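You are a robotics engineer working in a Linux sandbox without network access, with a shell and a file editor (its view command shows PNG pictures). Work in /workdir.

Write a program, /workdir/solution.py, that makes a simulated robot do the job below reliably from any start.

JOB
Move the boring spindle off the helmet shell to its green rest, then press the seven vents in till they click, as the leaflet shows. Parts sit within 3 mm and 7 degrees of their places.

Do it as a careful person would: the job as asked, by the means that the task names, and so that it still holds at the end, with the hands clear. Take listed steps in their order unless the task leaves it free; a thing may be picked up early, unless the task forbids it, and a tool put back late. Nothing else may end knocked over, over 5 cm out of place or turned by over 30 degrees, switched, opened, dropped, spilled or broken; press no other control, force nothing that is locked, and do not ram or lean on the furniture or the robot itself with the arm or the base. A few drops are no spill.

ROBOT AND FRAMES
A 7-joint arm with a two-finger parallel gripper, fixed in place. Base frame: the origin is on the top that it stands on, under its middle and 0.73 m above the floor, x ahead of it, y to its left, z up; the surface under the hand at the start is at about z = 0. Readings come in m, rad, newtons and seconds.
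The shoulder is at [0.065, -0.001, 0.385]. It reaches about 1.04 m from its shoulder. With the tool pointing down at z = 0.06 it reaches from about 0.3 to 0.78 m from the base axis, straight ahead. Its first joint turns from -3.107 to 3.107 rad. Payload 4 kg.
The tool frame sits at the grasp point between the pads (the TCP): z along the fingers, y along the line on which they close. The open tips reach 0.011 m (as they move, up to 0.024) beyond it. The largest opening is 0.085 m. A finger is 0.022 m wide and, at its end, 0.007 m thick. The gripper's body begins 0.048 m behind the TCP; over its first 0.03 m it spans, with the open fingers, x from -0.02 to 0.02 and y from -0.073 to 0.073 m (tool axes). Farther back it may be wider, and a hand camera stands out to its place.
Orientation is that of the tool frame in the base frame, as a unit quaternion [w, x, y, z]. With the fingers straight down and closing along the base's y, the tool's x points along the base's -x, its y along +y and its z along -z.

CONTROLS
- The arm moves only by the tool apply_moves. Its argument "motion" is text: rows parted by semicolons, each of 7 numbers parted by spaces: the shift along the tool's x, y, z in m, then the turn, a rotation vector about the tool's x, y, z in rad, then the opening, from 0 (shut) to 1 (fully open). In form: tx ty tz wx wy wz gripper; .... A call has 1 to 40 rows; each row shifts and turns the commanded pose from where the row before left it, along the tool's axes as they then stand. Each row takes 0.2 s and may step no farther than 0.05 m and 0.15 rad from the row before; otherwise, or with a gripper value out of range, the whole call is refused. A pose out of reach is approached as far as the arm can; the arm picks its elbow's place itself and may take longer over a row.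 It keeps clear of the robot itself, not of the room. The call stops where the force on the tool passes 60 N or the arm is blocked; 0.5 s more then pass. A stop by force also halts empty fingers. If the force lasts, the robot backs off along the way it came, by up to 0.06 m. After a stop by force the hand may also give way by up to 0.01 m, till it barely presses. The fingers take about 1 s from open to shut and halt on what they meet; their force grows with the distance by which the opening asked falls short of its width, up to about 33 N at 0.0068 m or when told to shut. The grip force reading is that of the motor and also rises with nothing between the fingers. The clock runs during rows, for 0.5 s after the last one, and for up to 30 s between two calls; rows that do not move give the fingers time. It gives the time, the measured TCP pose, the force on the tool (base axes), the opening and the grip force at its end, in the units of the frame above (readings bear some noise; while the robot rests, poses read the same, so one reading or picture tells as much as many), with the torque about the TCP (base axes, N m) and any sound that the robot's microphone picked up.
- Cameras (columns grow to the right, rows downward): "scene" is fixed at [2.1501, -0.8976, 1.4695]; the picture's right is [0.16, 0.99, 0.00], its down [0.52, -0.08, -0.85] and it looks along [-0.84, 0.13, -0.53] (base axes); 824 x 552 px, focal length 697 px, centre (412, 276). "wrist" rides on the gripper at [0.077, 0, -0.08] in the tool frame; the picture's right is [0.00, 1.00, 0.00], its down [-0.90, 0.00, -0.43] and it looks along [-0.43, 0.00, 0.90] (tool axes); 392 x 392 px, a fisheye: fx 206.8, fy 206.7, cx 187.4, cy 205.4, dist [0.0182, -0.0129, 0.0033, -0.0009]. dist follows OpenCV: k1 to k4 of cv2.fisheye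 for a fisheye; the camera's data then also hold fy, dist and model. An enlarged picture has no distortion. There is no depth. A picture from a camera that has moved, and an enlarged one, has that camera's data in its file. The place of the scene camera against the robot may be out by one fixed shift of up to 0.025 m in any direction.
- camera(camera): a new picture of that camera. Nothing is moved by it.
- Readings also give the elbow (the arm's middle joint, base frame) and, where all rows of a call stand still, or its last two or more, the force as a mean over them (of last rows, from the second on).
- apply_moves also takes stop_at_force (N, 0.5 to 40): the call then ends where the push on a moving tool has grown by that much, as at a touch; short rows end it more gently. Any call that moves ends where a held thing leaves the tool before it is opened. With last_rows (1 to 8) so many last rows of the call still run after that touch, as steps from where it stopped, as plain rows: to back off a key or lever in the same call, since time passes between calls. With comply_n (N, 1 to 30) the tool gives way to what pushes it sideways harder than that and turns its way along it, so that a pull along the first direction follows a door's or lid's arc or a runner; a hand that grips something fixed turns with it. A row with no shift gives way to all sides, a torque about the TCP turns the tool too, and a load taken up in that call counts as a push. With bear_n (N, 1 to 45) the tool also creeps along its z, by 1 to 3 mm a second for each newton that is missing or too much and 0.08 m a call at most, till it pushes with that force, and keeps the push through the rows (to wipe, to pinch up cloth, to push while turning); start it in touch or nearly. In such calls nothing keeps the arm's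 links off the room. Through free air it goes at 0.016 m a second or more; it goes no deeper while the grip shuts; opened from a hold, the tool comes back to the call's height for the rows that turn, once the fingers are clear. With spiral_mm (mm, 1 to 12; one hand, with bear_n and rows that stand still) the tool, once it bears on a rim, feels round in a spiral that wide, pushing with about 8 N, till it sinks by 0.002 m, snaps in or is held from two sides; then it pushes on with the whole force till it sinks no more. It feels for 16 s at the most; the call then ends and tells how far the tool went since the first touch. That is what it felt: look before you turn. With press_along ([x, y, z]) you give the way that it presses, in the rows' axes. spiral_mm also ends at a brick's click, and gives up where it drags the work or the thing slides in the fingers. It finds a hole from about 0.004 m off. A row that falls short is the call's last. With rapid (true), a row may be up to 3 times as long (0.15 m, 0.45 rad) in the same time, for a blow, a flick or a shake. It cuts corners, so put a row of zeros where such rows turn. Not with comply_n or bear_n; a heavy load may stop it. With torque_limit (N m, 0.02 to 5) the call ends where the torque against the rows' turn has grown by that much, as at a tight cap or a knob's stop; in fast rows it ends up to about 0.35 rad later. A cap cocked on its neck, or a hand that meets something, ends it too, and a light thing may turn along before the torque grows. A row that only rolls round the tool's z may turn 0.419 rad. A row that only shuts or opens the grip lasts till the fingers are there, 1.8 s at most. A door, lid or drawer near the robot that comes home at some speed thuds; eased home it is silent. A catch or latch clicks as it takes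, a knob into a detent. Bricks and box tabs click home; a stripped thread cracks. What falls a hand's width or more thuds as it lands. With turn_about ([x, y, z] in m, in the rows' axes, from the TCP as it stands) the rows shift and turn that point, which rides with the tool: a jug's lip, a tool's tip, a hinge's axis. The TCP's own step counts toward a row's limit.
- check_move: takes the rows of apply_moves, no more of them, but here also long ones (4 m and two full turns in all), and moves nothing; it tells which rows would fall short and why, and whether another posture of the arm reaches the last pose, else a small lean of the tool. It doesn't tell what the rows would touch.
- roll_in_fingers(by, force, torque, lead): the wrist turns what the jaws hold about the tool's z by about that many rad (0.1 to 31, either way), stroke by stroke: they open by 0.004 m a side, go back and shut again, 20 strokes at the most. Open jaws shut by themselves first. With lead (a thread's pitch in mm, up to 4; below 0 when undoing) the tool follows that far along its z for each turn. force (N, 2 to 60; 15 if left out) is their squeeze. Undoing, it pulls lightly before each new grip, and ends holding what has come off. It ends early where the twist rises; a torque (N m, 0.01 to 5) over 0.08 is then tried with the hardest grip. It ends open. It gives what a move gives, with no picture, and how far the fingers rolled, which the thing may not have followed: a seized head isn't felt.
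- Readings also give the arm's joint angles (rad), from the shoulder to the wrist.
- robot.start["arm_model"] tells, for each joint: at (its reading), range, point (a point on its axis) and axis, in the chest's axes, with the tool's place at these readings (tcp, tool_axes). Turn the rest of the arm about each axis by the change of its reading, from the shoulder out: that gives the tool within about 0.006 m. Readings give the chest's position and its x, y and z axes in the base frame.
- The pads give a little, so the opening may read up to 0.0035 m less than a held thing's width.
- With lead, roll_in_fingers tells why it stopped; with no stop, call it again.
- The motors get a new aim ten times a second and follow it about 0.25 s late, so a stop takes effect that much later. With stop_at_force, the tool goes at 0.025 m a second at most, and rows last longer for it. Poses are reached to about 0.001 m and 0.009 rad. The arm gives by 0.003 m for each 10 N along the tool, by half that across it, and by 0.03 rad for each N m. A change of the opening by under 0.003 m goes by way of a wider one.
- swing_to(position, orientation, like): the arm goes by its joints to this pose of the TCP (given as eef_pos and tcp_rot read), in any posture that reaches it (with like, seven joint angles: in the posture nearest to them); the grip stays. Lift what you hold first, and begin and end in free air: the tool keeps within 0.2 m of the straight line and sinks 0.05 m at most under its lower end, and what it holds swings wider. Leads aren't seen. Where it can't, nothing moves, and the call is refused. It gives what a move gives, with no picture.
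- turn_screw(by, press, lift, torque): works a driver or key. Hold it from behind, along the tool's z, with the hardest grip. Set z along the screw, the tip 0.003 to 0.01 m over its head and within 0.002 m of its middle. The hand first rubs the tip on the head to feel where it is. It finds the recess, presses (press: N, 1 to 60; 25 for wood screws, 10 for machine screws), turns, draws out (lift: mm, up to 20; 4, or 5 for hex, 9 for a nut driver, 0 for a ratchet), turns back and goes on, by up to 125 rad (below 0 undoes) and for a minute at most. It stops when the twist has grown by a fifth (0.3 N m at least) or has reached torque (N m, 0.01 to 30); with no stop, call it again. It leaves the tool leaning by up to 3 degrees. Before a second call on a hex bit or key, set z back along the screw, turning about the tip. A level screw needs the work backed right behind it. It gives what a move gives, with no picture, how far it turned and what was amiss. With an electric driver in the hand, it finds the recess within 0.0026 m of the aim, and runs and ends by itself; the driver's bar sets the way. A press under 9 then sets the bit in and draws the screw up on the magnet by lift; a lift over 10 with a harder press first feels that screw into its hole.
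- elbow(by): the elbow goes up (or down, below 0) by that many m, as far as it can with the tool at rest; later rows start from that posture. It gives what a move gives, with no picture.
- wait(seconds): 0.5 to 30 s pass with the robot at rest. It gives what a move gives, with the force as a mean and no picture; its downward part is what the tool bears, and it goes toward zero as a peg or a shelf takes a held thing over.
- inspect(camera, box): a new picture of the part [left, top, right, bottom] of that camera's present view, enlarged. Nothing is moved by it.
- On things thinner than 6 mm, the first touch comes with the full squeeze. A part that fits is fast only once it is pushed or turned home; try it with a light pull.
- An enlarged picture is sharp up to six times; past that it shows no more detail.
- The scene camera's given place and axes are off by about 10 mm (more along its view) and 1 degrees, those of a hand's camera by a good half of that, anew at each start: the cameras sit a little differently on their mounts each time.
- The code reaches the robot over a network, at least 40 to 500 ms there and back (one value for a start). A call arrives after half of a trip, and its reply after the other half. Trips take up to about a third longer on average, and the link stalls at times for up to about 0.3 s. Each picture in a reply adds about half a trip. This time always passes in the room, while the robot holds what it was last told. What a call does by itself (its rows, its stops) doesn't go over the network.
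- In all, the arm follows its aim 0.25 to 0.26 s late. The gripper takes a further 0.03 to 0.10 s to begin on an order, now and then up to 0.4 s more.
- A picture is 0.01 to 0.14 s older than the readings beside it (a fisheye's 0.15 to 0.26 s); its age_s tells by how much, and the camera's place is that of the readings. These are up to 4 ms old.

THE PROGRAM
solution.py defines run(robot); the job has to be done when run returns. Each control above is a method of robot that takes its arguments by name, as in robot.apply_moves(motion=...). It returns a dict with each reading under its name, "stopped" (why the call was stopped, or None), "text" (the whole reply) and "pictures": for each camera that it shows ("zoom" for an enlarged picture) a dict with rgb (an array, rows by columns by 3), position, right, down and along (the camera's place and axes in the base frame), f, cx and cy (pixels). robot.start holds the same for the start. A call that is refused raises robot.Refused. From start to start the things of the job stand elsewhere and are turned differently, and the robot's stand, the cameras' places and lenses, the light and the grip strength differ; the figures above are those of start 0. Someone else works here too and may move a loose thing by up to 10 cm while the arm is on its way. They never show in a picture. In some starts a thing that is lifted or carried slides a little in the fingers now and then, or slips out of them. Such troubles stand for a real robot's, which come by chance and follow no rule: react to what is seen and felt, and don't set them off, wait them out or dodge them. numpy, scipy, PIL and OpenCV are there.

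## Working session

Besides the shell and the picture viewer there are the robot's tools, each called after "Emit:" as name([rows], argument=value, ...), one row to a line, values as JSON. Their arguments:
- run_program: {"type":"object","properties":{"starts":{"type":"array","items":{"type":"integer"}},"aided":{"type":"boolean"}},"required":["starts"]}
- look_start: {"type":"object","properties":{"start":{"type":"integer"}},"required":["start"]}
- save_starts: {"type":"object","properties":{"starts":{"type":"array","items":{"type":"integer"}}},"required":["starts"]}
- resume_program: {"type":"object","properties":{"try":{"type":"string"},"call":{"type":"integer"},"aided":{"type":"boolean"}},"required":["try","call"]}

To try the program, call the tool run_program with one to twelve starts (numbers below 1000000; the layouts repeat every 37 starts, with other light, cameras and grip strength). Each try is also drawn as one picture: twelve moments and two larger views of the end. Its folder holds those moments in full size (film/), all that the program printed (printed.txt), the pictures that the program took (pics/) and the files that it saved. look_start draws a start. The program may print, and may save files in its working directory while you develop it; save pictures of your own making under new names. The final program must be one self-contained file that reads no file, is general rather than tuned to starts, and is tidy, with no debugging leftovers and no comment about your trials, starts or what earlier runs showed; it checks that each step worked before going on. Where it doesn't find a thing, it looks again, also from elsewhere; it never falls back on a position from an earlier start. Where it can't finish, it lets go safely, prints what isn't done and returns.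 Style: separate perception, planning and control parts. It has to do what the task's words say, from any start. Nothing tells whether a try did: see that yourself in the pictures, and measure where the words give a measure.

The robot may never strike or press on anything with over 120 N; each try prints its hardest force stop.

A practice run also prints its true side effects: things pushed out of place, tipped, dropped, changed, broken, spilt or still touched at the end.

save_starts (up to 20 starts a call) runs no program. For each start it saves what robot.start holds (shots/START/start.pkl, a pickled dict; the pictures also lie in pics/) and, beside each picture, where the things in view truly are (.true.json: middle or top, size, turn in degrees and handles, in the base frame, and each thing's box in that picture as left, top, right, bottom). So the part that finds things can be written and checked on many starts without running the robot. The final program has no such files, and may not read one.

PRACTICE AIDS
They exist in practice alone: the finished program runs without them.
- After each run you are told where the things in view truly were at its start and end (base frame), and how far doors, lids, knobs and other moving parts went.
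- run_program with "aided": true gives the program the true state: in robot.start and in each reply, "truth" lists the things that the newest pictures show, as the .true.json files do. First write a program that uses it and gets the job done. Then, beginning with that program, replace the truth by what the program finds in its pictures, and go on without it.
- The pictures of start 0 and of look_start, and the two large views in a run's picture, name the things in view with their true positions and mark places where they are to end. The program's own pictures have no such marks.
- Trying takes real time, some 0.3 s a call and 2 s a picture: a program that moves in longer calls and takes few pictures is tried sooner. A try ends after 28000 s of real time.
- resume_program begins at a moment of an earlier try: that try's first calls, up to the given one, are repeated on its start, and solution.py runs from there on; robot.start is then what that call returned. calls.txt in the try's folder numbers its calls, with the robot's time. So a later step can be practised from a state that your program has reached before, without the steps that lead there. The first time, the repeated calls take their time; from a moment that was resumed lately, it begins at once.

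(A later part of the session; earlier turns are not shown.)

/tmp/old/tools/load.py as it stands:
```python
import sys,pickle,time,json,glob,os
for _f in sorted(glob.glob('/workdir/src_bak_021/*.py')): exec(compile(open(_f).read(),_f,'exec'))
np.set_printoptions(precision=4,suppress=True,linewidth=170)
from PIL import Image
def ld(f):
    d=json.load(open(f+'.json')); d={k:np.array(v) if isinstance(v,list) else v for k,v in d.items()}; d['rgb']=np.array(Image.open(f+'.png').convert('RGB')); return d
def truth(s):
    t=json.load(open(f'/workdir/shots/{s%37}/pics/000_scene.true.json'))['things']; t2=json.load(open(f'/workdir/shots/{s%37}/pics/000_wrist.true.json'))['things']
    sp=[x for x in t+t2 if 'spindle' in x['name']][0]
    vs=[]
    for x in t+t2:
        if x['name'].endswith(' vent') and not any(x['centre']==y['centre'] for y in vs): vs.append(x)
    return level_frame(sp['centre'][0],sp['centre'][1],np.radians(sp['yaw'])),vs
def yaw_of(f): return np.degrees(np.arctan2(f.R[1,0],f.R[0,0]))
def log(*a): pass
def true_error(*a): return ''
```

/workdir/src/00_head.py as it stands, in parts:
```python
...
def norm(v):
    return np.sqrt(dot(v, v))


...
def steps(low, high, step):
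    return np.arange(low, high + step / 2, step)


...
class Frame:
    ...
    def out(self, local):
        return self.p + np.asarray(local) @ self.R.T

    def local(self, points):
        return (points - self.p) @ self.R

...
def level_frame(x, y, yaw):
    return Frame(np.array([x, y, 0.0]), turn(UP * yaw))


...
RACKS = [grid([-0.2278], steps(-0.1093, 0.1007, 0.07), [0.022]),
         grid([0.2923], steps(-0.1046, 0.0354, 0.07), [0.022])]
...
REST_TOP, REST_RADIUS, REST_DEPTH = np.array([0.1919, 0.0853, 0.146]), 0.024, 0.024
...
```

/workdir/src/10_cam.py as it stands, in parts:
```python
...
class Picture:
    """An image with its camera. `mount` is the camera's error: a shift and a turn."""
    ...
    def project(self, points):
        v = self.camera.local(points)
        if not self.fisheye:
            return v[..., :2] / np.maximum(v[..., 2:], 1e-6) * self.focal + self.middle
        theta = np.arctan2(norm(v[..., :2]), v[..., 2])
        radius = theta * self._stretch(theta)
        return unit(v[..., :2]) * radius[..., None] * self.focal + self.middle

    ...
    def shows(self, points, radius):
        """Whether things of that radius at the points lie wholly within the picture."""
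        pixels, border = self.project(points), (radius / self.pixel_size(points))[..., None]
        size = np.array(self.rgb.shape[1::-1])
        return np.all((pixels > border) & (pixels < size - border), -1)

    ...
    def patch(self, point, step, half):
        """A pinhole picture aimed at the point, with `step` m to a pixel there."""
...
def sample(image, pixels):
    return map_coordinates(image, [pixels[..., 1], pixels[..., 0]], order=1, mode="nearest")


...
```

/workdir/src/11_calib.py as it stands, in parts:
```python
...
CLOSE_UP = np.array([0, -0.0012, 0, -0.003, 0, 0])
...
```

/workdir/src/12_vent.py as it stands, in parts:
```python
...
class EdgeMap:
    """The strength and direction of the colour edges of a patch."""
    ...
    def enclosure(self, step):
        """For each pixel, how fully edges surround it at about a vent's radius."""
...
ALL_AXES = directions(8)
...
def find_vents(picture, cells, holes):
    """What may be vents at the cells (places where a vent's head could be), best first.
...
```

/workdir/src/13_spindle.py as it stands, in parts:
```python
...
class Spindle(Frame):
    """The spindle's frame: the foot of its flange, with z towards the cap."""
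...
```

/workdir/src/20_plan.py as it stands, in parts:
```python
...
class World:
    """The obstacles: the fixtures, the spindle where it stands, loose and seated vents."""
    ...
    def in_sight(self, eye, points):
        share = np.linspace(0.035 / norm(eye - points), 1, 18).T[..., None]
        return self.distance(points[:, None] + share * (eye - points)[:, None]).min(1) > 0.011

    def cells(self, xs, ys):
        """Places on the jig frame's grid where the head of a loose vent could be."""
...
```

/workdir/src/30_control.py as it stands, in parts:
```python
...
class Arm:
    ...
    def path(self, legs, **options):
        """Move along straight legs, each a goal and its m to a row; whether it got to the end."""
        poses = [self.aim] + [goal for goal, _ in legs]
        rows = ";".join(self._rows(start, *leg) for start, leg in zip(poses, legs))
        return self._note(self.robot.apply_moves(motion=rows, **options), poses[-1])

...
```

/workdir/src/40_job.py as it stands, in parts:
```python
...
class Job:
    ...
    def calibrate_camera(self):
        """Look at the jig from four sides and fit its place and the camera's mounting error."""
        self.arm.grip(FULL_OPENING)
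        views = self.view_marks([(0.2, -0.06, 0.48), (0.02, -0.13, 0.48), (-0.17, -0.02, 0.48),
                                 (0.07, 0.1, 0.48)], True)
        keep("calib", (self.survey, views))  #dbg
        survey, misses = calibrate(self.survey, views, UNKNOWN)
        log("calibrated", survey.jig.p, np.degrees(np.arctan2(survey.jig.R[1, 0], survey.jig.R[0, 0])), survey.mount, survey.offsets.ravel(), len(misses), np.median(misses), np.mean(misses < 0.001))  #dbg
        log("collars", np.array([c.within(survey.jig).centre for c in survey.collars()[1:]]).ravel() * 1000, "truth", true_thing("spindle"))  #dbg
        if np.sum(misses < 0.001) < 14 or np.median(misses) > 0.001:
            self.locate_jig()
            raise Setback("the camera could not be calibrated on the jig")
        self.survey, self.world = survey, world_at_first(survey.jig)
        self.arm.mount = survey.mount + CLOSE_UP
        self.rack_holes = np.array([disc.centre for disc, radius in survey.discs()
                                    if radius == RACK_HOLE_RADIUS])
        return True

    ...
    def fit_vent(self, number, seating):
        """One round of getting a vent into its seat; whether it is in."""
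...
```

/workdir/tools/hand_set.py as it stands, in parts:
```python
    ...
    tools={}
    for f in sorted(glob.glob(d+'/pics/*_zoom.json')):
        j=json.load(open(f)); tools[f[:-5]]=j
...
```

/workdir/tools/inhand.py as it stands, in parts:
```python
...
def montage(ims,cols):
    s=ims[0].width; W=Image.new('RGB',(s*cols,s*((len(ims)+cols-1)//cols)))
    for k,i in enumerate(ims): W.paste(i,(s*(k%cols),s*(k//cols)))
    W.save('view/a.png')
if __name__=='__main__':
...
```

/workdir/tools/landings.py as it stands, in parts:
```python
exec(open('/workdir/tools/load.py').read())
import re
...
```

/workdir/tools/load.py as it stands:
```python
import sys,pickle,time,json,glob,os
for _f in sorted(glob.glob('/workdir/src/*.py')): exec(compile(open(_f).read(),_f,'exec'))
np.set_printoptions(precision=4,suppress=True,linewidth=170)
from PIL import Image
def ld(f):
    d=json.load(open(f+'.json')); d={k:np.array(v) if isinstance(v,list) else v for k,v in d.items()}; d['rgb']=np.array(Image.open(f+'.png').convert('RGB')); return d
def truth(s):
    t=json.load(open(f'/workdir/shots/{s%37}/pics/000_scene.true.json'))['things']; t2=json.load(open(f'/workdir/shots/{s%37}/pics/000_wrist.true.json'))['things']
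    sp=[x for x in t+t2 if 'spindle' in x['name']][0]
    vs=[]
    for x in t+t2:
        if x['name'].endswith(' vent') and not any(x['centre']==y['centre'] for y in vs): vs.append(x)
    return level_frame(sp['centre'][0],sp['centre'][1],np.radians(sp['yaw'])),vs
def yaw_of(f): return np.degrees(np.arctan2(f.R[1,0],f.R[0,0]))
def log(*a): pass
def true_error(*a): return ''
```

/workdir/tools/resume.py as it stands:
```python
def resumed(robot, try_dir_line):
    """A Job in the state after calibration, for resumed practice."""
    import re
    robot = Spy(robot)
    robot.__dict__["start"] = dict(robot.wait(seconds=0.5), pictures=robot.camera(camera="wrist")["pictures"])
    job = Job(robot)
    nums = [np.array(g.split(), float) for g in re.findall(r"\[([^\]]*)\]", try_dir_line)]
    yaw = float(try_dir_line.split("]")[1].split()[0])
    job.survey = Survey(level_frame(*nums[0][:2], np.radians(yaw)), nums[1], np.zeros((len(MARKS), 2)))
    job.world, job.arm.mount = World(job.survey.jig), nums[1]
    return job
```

```bash
cd /workdir; sed -n '/SETBACK planted/,$p' runs/027_start87/log.txt | grep -v "^   like\|tile\|  route" | grep -v "^   move" | cut -c1-200 | head -60; echo; grep -A12 "^nudge" runs/027_start87/log.txt | grep "move\|nudge" | cut -c1-250; echo; grep -A6 "^nudge" runs/027_start91/log.txt | cut -c1-250
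```

```text
SETBACK planted 0.04 [ 0.2818 -0.4893 -0.8253]
  saw white 0.8 [0.5669 0.3454 0.0365] [0.004  0.0183 0.9998] | true whi err [0.8 0.3 0. ] tilt 0 (mine 1) yaw 117.0
nudge -1.0910985851723194 [0.1535 0.0676 0.0356] [-0.0259  0.0107 -0.008 ] [-0.3581  0.6216 -0.6967]
  saw white 0.69 [0.5549 0.3531 0.0363] [-0.029  -0.0075  0.9996] | true whi err [ 1.1  0.1 -0.2] tilt 0 (mine 2) yaw 115.0
SETBACK the white vent lies where it cannot be gripped
nudge -1.3820482873596192 [0.1421 0.076  0.0357] [-0.0259  0.0107 -0.008 ] [ 0.391  -0.6788 -0.6216]
  saw white 0.76 [0.5312 0.358  0.0381] [-0.4841 -0.144   0.8631] | true whi err [ 0.3 -0.4  1.2] tilt 30 (mine 30) yaw 167.0
SETBACK the white vent lies where it cannot be gripped
  saw white 0.66 [0.5317 0.3577 0.0376] [-0.496  -0.1314  0.8583] | true whi err [ 1.  -0.7  0.7] tilt 30 (mine 31) yaw 167.0
SETBACK the white vent lies where it cannot be gripped
  saw white 0.43 [0.521  0.3638 0.0329] [ 0.8434 -0.3961  0.363 ] | true whi err [-15.8   6.5  -1.7] tilt 30 (mine 69) yaw 167.0
SETBACK the vent has been moved
  saw red 0.71 [0.6733 0.181  0.0271] [-0.1128  0.0331  0.9931] | true red err [-0.2 -0.1  0.6] tilt 11 (mine 7) yaw -18.0
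  saw red 0.53 [0.4123 0.0959 0.0089] [ 0.0219 -0.0146  0.9997] | true red err [-3.8 -3.1 -6.6] tilt 0 (mine 2) yaw 120.0
  saw white 0.52 [0.5061 0.1889 0.0322] [ 0.6169 -0.7835 -0.0744] | true red err [87.4 93.5 21.5] tilt 0 (mine 94) yaw 120.0
pick white [0.5062 0.189  0.0323] [ 0.6169 -0.7835 -0.0744] cost 4.277868418495926 held [ 0.001  -0.      0.0195] [ 0.8117 -0.     -0.584 ] 0.042 J [ 0.0928 -0.0881  0.0323]
SETBACK the vent has been moved
  saw yellow 0.88 [0.7697 0.2178 0.0212] [-0.0156 -0.0191  0.9997] | true yel err [ 2.8  0.8 -4.3] tilt 0 (mine 1) yaw -37.0
  saw red 0.72 [0.6741 0.1811 0.0253] [-0.2394 -0.0249  0.9706] | true red err [ 1.2  0.3 -1.1] tilt 11 (mine 14) yaw -18.0
  saw blue 0.84 [0.7078 0.3898 0.0191] [-0.0135 -0.013   0.9998] | true blu err [ 2.9  3.8 -6.4] tilt 0 (mine 1) yaw 165.0
  saw white 0.27 [0.5029 0.1885 0.0398] [ 0.3829 -0.9236  0.0184] | true red err [85.1 93.6 28.7] tilt 0 (mine 89) yaw 120.0
  saw red 0.71 [0.4163 0.0985 0.0158] [0.0282 0.0342 0.999 ] | true red err [ 0.2 -0.6  0.3] tilt 0 (mine 3) yaw 120.0
  saw yellow 0.84 [0.7701 0.2178 0.0202] [-0.0349 -0.0081  0.9994] | true yel err [ 3.3  0.9 -5.3] tilt 0 (mine 2) yaw -37.0
  saw blue 0.7 [0.7075 0.3894 0.0193] [-0.0073 -0.006   1.    ] | true blu err [ 2.5  3.4 -6.2] tilt 0 (mine 1) yaw 165.0
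  saw white 0.46 [0.7017 0.2398 0.0315] [ 0.3369  0.2542 -0.9066] | true red err [26.2 57.6 13.6] tilt 11 (mine 155) yaw -18.0
  saw red 0.61 [0.6742 0.1814 0.0242] [-0.2275 -0.044   0.9728] | true red err [ 1.2  0.6 -2.1] tilt 11 (mine 13) yaw -18.0
  saw yellow 0.64 [0.7631 0.2136 0.029 ] [ 0.316  -0.0512 -0.9474] | true yel err [-5.3 -3.1 12.3] tilt 0 (mine 161) yaw -37.0
  saw blue 0.81 [0.2233 0.3537 0.0259] [0.0246 0.0089 0.9997] | true blu err [ 0.2 -0.4  0.4] tilt 0 (mine 1) yaw -170.0
  saw yellow 0.93 [0.1214 0.2558 0.0242] [ 0.0446 -0.0195  0.9988] | true yel err [ 0.1 -0.1 -1.3] tilt 0 (mine 3) yaw 108.0
  saw white 0.46 [0.3002 0.1811 0.0349] [ 0.2942 -0.1269 -0.9473] | true red err [-117.2   82.7   28.2] tilt 0 (mine 161) yaw 120.0
  saw red 0.54 [0.4173 0.0972 0.0141] [-0.1649  0.1826  0.9692] | true red err [ 2.  -2.6 -1.3] tilt 0 (mine 14) yaw 120.0
  saw white 0.33 [0.5022 0.1925 0.0325] [ 0.3702  0.168  -0.9136] | true red err [84.6 92.7 25.6] tilt 0 (mine 156) yaw 120.0
  saw yellow 0.79 [0.1167 0.2595 0.0183] [0.0092 0.0134 0.9999] | true yel err [-4.4  3.4 -7.2] tilt 0 (mine 1) yaw 108.0
  saw white 0.39 [0.2985 0.1765 0.0418] [-0.6858 -0.7278  0.0002] | true red err [-114.4   80.7   30.8] tilt 0 (mine 90) yaw 120.0
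  saw red 0.62 [0.4165 0.0976 0.0142] [-0.0337  0.1556  0.9872] | true red err [ 0.6 -2.1 -1.3] tilt 0 (mine 9) yaw 120.0
  saw white 0.35 [0.4966 0.1922 0.0317] [-0.0934  0.0869 -0.9918] | true red err [81.  92.8 25.2] tilt 0 (mine 173) yaw 120.0
  saw red 0.53 [0.4172 0.0975 0.0129] [-0.1448  0.1683  0.975 ] | true red err [ 1.8 -2.3 -2.5] tilt 0 (mine 13) yaw 120.0
  saw red 0.52 [0.4156 0.0963 0.0179] [-0.0255  0.2805  0.9595] | true red err [-0.3 -4.   2.6] tilt 0 (mine 16) yaw 120.0
  saw white 0.41 [0.5009 0.1937 0.033 ] [ 0.3032  0.2603 -0.9167] | true red err [83.5 93.5 26.1] tilt 0 (mine 156) yaw 120.0
  saw yellow 0.88 [0.7673 0.2164 0.0252] [0.0135 0.0246 0.9996] | true yel err [ 0.2 -0.7 -0.3] tilt 0 (mine 2) yaw -37.0
  saw red 0.73 [0.6733 0.181  0.0243] [-0.1418 -0.0223  0.9896] | true red err [-0.1  0.1 -2.2] tilt 11 (mine 8) yaw -18.0
  saw blue 0.53 [0.7042 0.3821 0.0266] [0.1848 0.1428 0.9723] | true blu err [-1.7 -4.6  1.3] tilt 0 (mine 14) yaw 165.0
  saw blue 0.77 [0.706  0.3897 0.0186] [-0.0055 -0.0221  0.9997] | true blu err [ 1.   3.8 -6.9] tilt 0 (mine 1) yaw 165.0
  saw blue 0.68 [0.2204 0.354  0.022 ] [0.0601 0.0031 0.9982] | true blu err [-2.9 -0.1 -3.5] tilt 0 (mine 3) yaw -170.0
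  saw blue 0.86 [0.2227 0.3536 0.0255] [0.0281 0.0041 0.9996] | true blu err [-0.4 -0.4  0. ] tilt 0 (mine 2) yaw -170.0
  saw yellow 0.6 [0.118  0.2564 0.0229] [ 0.6163 -0.1961  0.7627] | true yel err [-5.7  1.3 -1.6] tilt 0 (mine 40) yaw 108.0
  saw white 0.37 [0.3012 0.3737 0.0299] [ 0.022   0.4517 -0.8919] | true blu err [78.1 17.7 12.9] tilt 0 (mine 153) yaw -170.0
  saw red 0.64 [0.6719 0.1851 0.019 ] [-0.1818 -0.0096  0.9833] | true red err [-1.3  4.2 -7.4] tilt 11 (mine 10) yaw -18.0
  saw yellow 0.83 [0.7672 0.2198 0.0201] [0.0385 0.0089 0.9992] | true yel err [ 0.1  2.8 -5.4] tilt 0 (mine 2) yaw -37.0
  saw yellow 0.77 [0.7678 0.2216 0.0181] [-0.037  -0.0364  0.9987] | true yel err [ 1.   4.7 -7.4] tilt 0 (mine 3) yaw -37.0
  saw red 0.52 [0.6725 0.184  0.0208] [ 0.0382 -0.1971  0.9796] | true red err [-1.7  3.9 -5.6] tilt 11 (mine 12) yaw -18.0
  saw red 0.74 [0.4154 0.0958 0.0122] [0.0717 0.2172 0.9735] | true red err [-0.9 -4.2 -3.1] tilt 0 (mine 13) yaw 120.0
  saw red 0.6 [0.4152 0.0956 0.0068] [0.0243 0.0998 0.9947] | true red err [-0.9 -3.9 -8.6] tilt 0 (mine 6) yaw 120.0
  saw white 0.37 [0.5007 0.1949 0.0326] [-0.      0.0042 -1.    ] | true red err [84.7 95.8 26.1] tilt 0 (mine 180) yaw 120.0
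  saw blue 0.82 [0.7057 0.3865 0.0218] [ 0.0066 -0.0269  0.9996] | true blu err [ 0.7  0.6 -3.7] tilt 0 (mine 2) yaw 165.0
  saw yellow 0.91 [0.1214 0.2557 0.0253] [-0.0321 -0.0393  0.9987] | true yel err [ 0.5 -0.1 -0.2] tilt 0 (mine 3) yaw 108.0
  saw blue 0.88 [0.2228 0.3537 0.0257] [-0.0208 -0.0043  0.9998] | true blu err [-0.1 -0.3  0.2] tilt 0 (mine 1) yaw -170.0
  saw blue 0.78 [0.2226 0.3534 0.0283] [-0.045  -0.0034  0.999 ] | true blu err [-0.2 -0.6  2.8] tilt 0 (mine 3) yaw -170.0
  saw white 0.39 [0.3007 0.3737 0.0345] [ 0.0623  0.4352 -0.8982] | true blu err [77.4 17.8 17.6] tilt 0 (mine 154) yaw -170.0
  saw white 0.42 [0.3024 0.1824 0.031 ] [ 0.3372 -0.1757 -0.9249] | true red err [-115.1   84.2   24.1] tilt 0 (mine 158) yaw 120.0

nudge -1.0910985851723194 [0.1535 0.0676 0.0356] [-0.0259  0.0107 -0.008 ] [-0.3581  0.6216 -0.6967]
   move [0.5754 0.3298 0.0507] miss [0.4254 0.4144 0.179 ] F [-1.3, -0.2, 0.2] w 0.0 q [0.216, 1.346, 0.003, 0.965, -0.801, 1.258, -1.878] t 197.4 
   move [0.5897 0.3049 0.0786] miss [ 0.8783  0.2643 -0.0892] F [-0.6, -0.2, 0.0] w 0.0 q [0.18, 1.314, 0.017, 0.935, -0.78, 1.33, -1.895] t 199.6 
   move [0.6159 0.2238 0.2014] miss [-0.0631 -0.4428  0.2666] F [0.4, -0.1, 0.5] w 0.0 q [0.063, 1.15, 0.047, 0.874, -0.723, 1.571, -1.962] t 201.8 
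   move [0.5571 0.3223 0.3823] miss [-0.1995  0.0826  0.0014] F [-0.2, 0.5, -0.1] w 0.0 q [0.216, 0.845, 0.014, 0.937, -0.757, 1.646, -2.241] t 203.6 
   move [0.4825 0.3832 0.3256] miss [0.3497 0.6044 0.4825] F [0.6, 0.7, -0.7] w 0.0 q [1.19, 0.834, 1.028, 1.152, -0.691, 1.499, -2.902] t 207.0 
   move [0.4825 0.3832 0.2256] miss [ 0.1497 -0.0956 -0.5175] F [1.3, 0.5, 0.6] w 0.0 q [1.194, 0.934, 0.962, 1.312, -0.761, 1.278, -2.829] t 208.4 
   move [0.4825 0.3832 0.2256] miss [ 0.0497  0.1044 -0.5175] F [0.6, 0.0, 0.5] w 0.0422 q [1.197, 0.932, 0.962, 1.318, -0.763, 1.274, -2.834] t 209.8 
nudge -1.3820482873596192 [0.1421 0.076  0.0357] [-0.0259  0.0107 -0.008 ] [ 0.391  -0.6788 -0.6216]
   move [0.5459 0.3693 0.0489] miss [ 9.2297 -2.5421  4.4814] F [-0.1, 0.7, 0.5] w 0.0001 q [0.995, 1.503, -0.002, 0.628, 0.777, 1.538, -1.241] t 237.5 stopped in row 8: the force on the tool changed by as much a
   move [0.5393 0.3938 0.0783] miss [-0.7206 -0.8195 -0.619 ] F [0.1, -0.1, -0.6] w 0.0001 q [1.033, 1.503, -0.003, 0.541, 0.759, 1.625, -1.206] t 239.7 
   move [0.6704 0.514  0.3115] miss [-0.4214 -0.1133 -0.1813] F [1.1, -0.6, -0.8] w 0.0001 q [0.773, 1.077, -0.433, 0.634, 0.977, 1.211, -0.515] t 242.8 
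   move [0.5397 0.464  0.3177] miss [-0.3672 -0.5388 -0.6167] F [-0.1, -0.4, 0.4] w 0.0001 q [0.698, 0.789, -0.206, 1.0, 0.22, 1.161, 1.52] t 249.4 
   move [0.4813 0.3531 0.2257] miss [0.2298 0.2391 0.3155] F [-0.2, 0.4, -0.6] w 0.0001 q [0.702, 0.731, 0.012, 1.384, -0.01, 1.028, 2.454] t 253.0 
   move [0.4813 0.3531 0.2257] miss [0.2298 0.3391 0.2155] F [0.2, 1.1, -0.8] w 0.0424 q [0.702, 0.731, 0.012, 1.382, -0.01, 1.028, 2.454] t 254.4 

nudge -0.7614526386896732 [0.1629 0.0669 0.0357] [-0.0259  0.0107 -0.008 ] [-0.1856  0.6929 -0.6967]
   move [ 0.6061 -0.0722  0.0507] miss [0.197  0.0284 0.579 ] F [0.3, -0.5, 0.4] w 0.0 q [-0.576, 1.154, -0.047, 1.581, -1.145, 0.848, 1.539] t 759.8 
   move [ 0.5918 -0.0971  0.0786] miss [-0.0559  0.0784  0.6108] F [0.4, -0.4, 0.4] w 0.0 q [-0.616, 1.093, -0.021, 1.599, -1.093, 0.908, 1.511] t 762.0 
  route 5 None
   like [-0.7774  0.9381 -0.0209  1.575  -0.8869  1.0766  1.3838] off 0.02308475030815589
   move [ 0.5488 -0.1713  0.1631] miss [ 0.5035 -0.2955 -0.1938] F [-0.6, -0.1, -0.5] w 0.0 q [-0.794, 0.939, -0.044, 1.576, -0.873, 1.063, 1.377] t 763.9 
   like [-0.1898  0.5971  0.2576  1.6838 -0.3418  0.9257  1.9477] off 0.009346058750054675
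--
nudge -0.3451858604936136 [0.152  0.079  0.0356] [-0.0107 -0.0259 -0.008 ] [ 0.2722 -0.5839 -0.7648]
   move [ 0.6208 -0.0265  0.0524] miss [ 0.178  -0.3699 -0.6562] F [-0.6, 0.4, -0.9] w 0.0 q [0.248, 1.321, 0.005, 0.939, 0.569, 1.363, 1.765] t 793.2 
   move [ 0.6296 -0.0023  0.0829] miss [ 0.2645  0.3155 -0.7499] F [1.0, -0.2, -0.7] w 0.0 q [0.278, 1.302, -0.005, 0.869, 0.555, 1.454, 1.785] t 795.4 
  route 2 None
   like [0.137  0.6614 0.     1.4097 0.     1.0705 1.9574] off 0.01
   move [0.5892 0.0729 0.2566] miss [-0.3411  0.3536  0.2836] F [0.9, 0.0, -0.2] w 0.0 q [0.143, 0.66, 0.01, 1.414, -0.002, 1.066, 1.958] t 798.1 
   like [-0.0695  0.5667  0.      1.7135  0.      0.8614  2.1639] off 0.01
```

View /workdir/runs/027_start87/film.png

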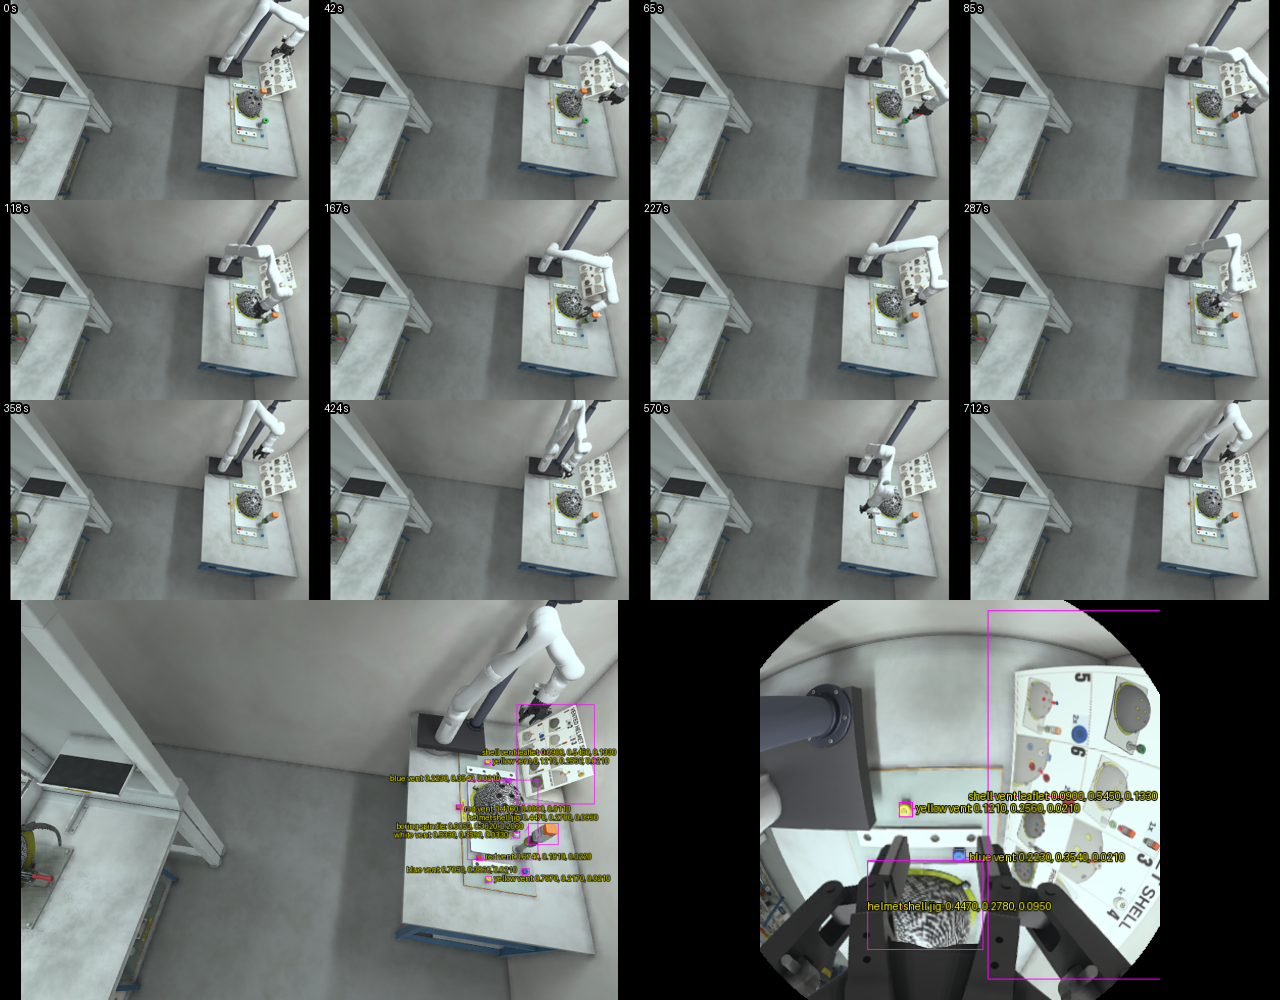

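```bash
cd /workdir; cat > /tmp/see.py <<'EOF'
exec(open('/workdir/tools/load.py').read())
import re
d='runs/027_start87'; P=np.array([0.531,0.3585,0.037])
l=[l for l in open(d+'/log.txt') if l.startswith('calibrated')][0]
mount=np.array(re.findall(r'\[([^\]]*)\]',l)[1].split(),float)+CLOSE_UP
J=level_frame(0.4133,0.2769,0); w=World(J); w.spindle=Spindle(J.out(REST_TOP),J.R)
ims=[]
for f in sorted(glob.glob(d+'/pics/*_zoom.json'))[28:]:
    pic=Picture(ld(f[:-5]),mount)
    if pic.shows(P,0.012):
        a=np.clip(pic.patch(P,0.0004,0.04).rgb,0,255).astype(np.uint8).copy()
        cv2.putText(a,os.path.basename(f)[:3]+(' s' if w.in_sight(pic.camera.p,P[None])[0] else ''),(3,15),0,0.5,(255,0,0),1); ims.append(a)
        v=fit_vent(pic,P,ALL_AXES,0.007)
        c=w.cells(steps(0.08,0.16,0.02),steps(0.04,0.12,0.02))
        print(os.path.basename(f),J.local(pic.camera.p),round(v.score,2),v.colour,(v.centre-P).round(3),[(x.colour,round(x.score,2)) for x in find_vents(pic,c,J.out(np.concatenate(RACKS)))],w.in_sight(pic.camera.p,c).astype(int))
print(J.local(c))
while len(ims)%6: ims.append(0*ims[0])
Image.fromarray(np.concatenate([np.concatenate(ims[i:i+6],1) for i in range(0,len(ims),6)])).save('view/a.png')
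EOF
python /tmp/see.py
```

```text
102_zoom.json [0.1683 0.1775 0.1706] 0.12 yellow [ 0.001 -0.002  0.001] [] [1 1 1 1 1 1 1 1 1 1 1 1 1 1 1 1 1]
122_zoom.json [-0.0008  0.0742  0.3101] 0.19 white [0.004 0.001 0.003] [('white', np.float64(0.69))] [0 1 1 0 0 1 1 0 0 1 1 1 0 1 1 1 1]
138_zoom.json [-0.0088  0.0836  0.3106] 0.76 white [ 0.    -0.001  0.001] [('white', np.float64(0.76)), ('white', np.float64(0.34))] [0 1 1 0 0 1 1 0 0 1 1 1 0 1 1 1 1]
142_zoom.json [0.0495 0.2166 0.3114] 0.66 white [ 0.001 -0.001  0.   ] [('white', np.float64(0.66))] [1 1 1 1 1 1 1 1 1 1 1 1 1 1 1 1 1]
147_zoom.json [ 0.1949 -0.0576  0.3108] 0.63 white [ 0.     0.001 -0.001] [('white', np.float64(0.42))] [0 1 1 0 1 1 1 1 1 1 1 0 1 1 1 1 0]
156_zoom.json [ 0.1878 -0.2189  0.1049] 0.12 white [0.004 0.005 0.007] [] [0 0 0 0 0 0 1 1 1 1 1 1 1 1 1 1 1]
169_zoom.json [ 0.1456 -0.1449  0.4348] 0.47 white [-0.     0.001 -0.001] [('white', np.float64(0.45))] [0 0 1 0 0 1 1 1 1 1 1 1 1 1 1 1 1]
208_zoom.json [-0.0499  0.1533  0.4345] 0.61 white [-0.001 -0.     0.003] [('white', np.float64(0.6))] [0 1 1 0 1 1 1 0 1 1 1 1 1 1 1 1 1]
211_zoom.json [0.0505 0.1528 0.4348] 0.58 white [ 0.    -0.001 -0.   ] [] [1 1 1 0 1 1 1 1 1 1 1 1 1 1 1 1 1]
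224_zoom.json [-0.0541 -0.245   0.4347] 0.11 white [ 0.002 -0.006 -0.003] [] [0 0 0 0 0 0 0 0 0 0 0 0 0 0 0 0 0]
232_zoom.json [ 0.2511 -0.1458  0.4349] 0.46 white [-0.    -0.     0.001] [] [0 1 1 0 1 1 1 1 1 1 1 0 1 1 1 1 0]
241_zoom.json [0.0555 0.0557 0.4345] 0.48 white [ 0.    -0.001  0.002] [('white', np.float64(0.48))] [0 1 1 0 1 1 1 1 1 1 1 1 1 1 1 1 1]
252_zoom.json [0.2559 0.1558 0.4349] 0.36 white [-0.    -0.001 -0.   ] [('white', np.float64(0.36))] [1 1 1 0 0 0 1 0 0 0 0 1 0 0 0 0 1]
273_zoom.json [ 0.2505 -0.0465  0.435 ] 0.49 white [-0.001  0.001 -0.003] [] [0 1 1 1 1 0 0 1 1 1 0 0 1 1 1 0 0]
296_zoom.json [ 0.0506 -0.0463  0.435 ] 0.49 white [0.001 0.001 0.001] [('white', np.float64(0.49))] [0 0 1 0 0 1 1 0 1 1 1 1 1 1 1 1 1]
299_zoom.json [ 0.0506 -0.0463  0.435 ] 0.5 white [0.    0.001 0.003] [('white', np.float64(0.5))] [0 0 1 0 0 1 1 0 1 1 1 1 1 1 1 1 1]
304_zoom.json [ 0.2507 -0.0463  0.4346] 0.48 white [-0.001  0.    -0.002] [] [0 1 0 1 1 0 0 1 1 1 0 0 1 1 1 0 0]
342_zoom.json [0.0565 0.1606 0.4345] 0.56 white [-0.     0.001  0.004] [] [1 1 1 0 1 1 1 1 1 1 1 1 1 1 1 1 1]
[[0.08  0.1   0.034]
 [0.08  0.12  0.034]
 [0.1   0.12  0.034]
 [0.12  0.06  0.034]
 [0.12  0.08  0.034]
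 [0.12  0.1   0.034]
 [0.12  0.12  0.034]
 [0.14  0.04  0.034]
 [0.14  0.06  0.034]
 [0.14  0.08  0.034]
 [0.14  0.1   0.034]
 [0.14  0.12  0.034]
 [0.16  0.04  0.034]
 [0.16  0.06  0.034]
 [0.16  0.08  0.034]
 [0.16  0.1   0.034]
 [0.16  0.12  0.034]]
```

View /workdir/view/a.png

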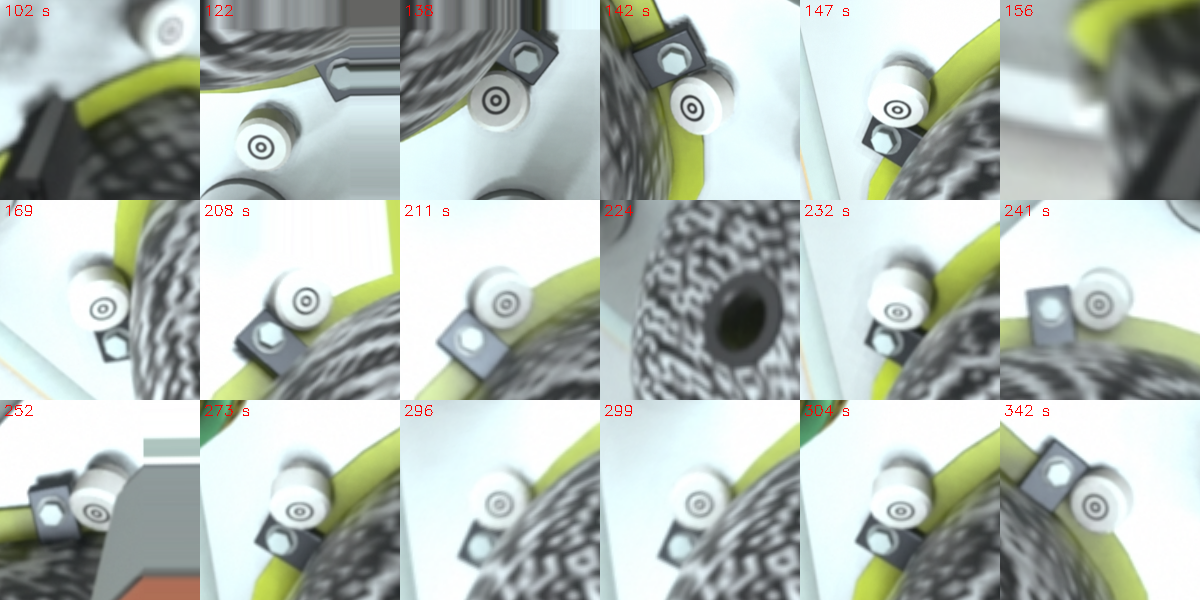

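```bash
cd /workdir; cat > /tmp/see2.py <<'EOF'
exec(open('/workdir/tools/load.py').read())
import re
d='runs/027_start87'; P=np.array([0.531,0.3585,0.037])
l=[l for l in open(d+'/log.txt') if l.startswith('calibrated')][0]
mount=np.array(re.findall(r'\[([^\]]*)\]',l)[1].split(),float)+CLOSE_UP
ims=[]
for n in (147,169,208,211,232,241,273,296,304,342):
    pic=Picture(ld(f'{d}/pics/{n}_zoom'),mount)
    step=0.0008; patch=pic.patch(P,step,0.06)
    e=EdgeMap(patch,0.8,0.9).enclosure(step); c=patch.project(P)
    for size in (25,13):
        peaks=np.argwhere((e==maximum_filter(e,size))&(e>0.4))[:,::-1]; dd=norm(peaks-c)*step*1000; o=np.argsort(dd)[:2]
        print(n,size,'at true',sample(e,c[None]).round(2),[(round(dd[k],1),round(float(e[peaks[k][1],peaks[k][0]]),2)) for k in o],len(peaks),end=' | ')
    print()
    ims.append(np.concatenate([np.clip(patch.rgb,0,255),np.dstack([e*255]*3)]).astype(np.uint8))
Image.fromarray(np.concatenate(ims,1)).save('view/a.png')
EOF
python /tmp/see2.py | sed 's/np.float64//g'
```

```text
147 25 at true [0.33] [((12.5), 0.81), ((38.5), 0.67)] 3 | 147 13 at true [0.33] [((12.5), 0.81), ((29.4), 0.64)] 7 | 
169 25 at true [0.13] [((18.3), 0.55), ((37.3), 0.6)] 6 | 169 13 at true [0.13] [((7.7), 0.53), ((18.3), 0.55)] 12 | 
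208 25 at true [0.23] [((5.3), 0.62), ((20.2), 0.68)] 5 | 208 13 at true [0.23] [((5.3), 0.62), ((20.2), 0.68)] 8 | 
211 25 at true [0.32] [((21.4), 0.77), ((29.7), 0.47)] 4 | 211 13 at true [0.32] [((6.1), 0.59), ((21.4), 0.77)] 8 | 
232 25 at true [0.35] [((13.2), 0.65), ((40.3), 0.77)] 5 | 232 13 at true [0.35] [((13.2), 0.65), ((28.3), 0.59)] 9 | 
241 25 at true [0.21] [((43.8), 0.55), ((47.5), 0.56)] 3 | 241 13 at true [0.21] [((40.6), 0.47), ((41.4), 0.55)] 9 | 
273 25 at true [0.3] [((16.5), 0.52), ((49.4), 0.5)] 4 | 273 13 at true [0.3] [((16.5), 0.52), ((40.3), 0.51)] 5 | 
296 25 at true [0.09] [((6.3), 0.53), ((19.5), 0.65)] 4 | 296 13 at true [0.09] [((6.3), 0.53), ((19.5), 0.65)] 11 | 
304 25 at true [0.3] [((13.2), 0.53), ((49.4), 0.51)] 4 | 304 13 at true [0.3] [((4.1), 0.41), ((13.2), 0.53)] 6 | 
342 25 at true [0.28] [((21.3), 0.77), ((31.6), 0.44)] 4 | 342 13 at true [0.28] [((6.1), 0.57), ((21.3), 0.77)] 9 | 
```

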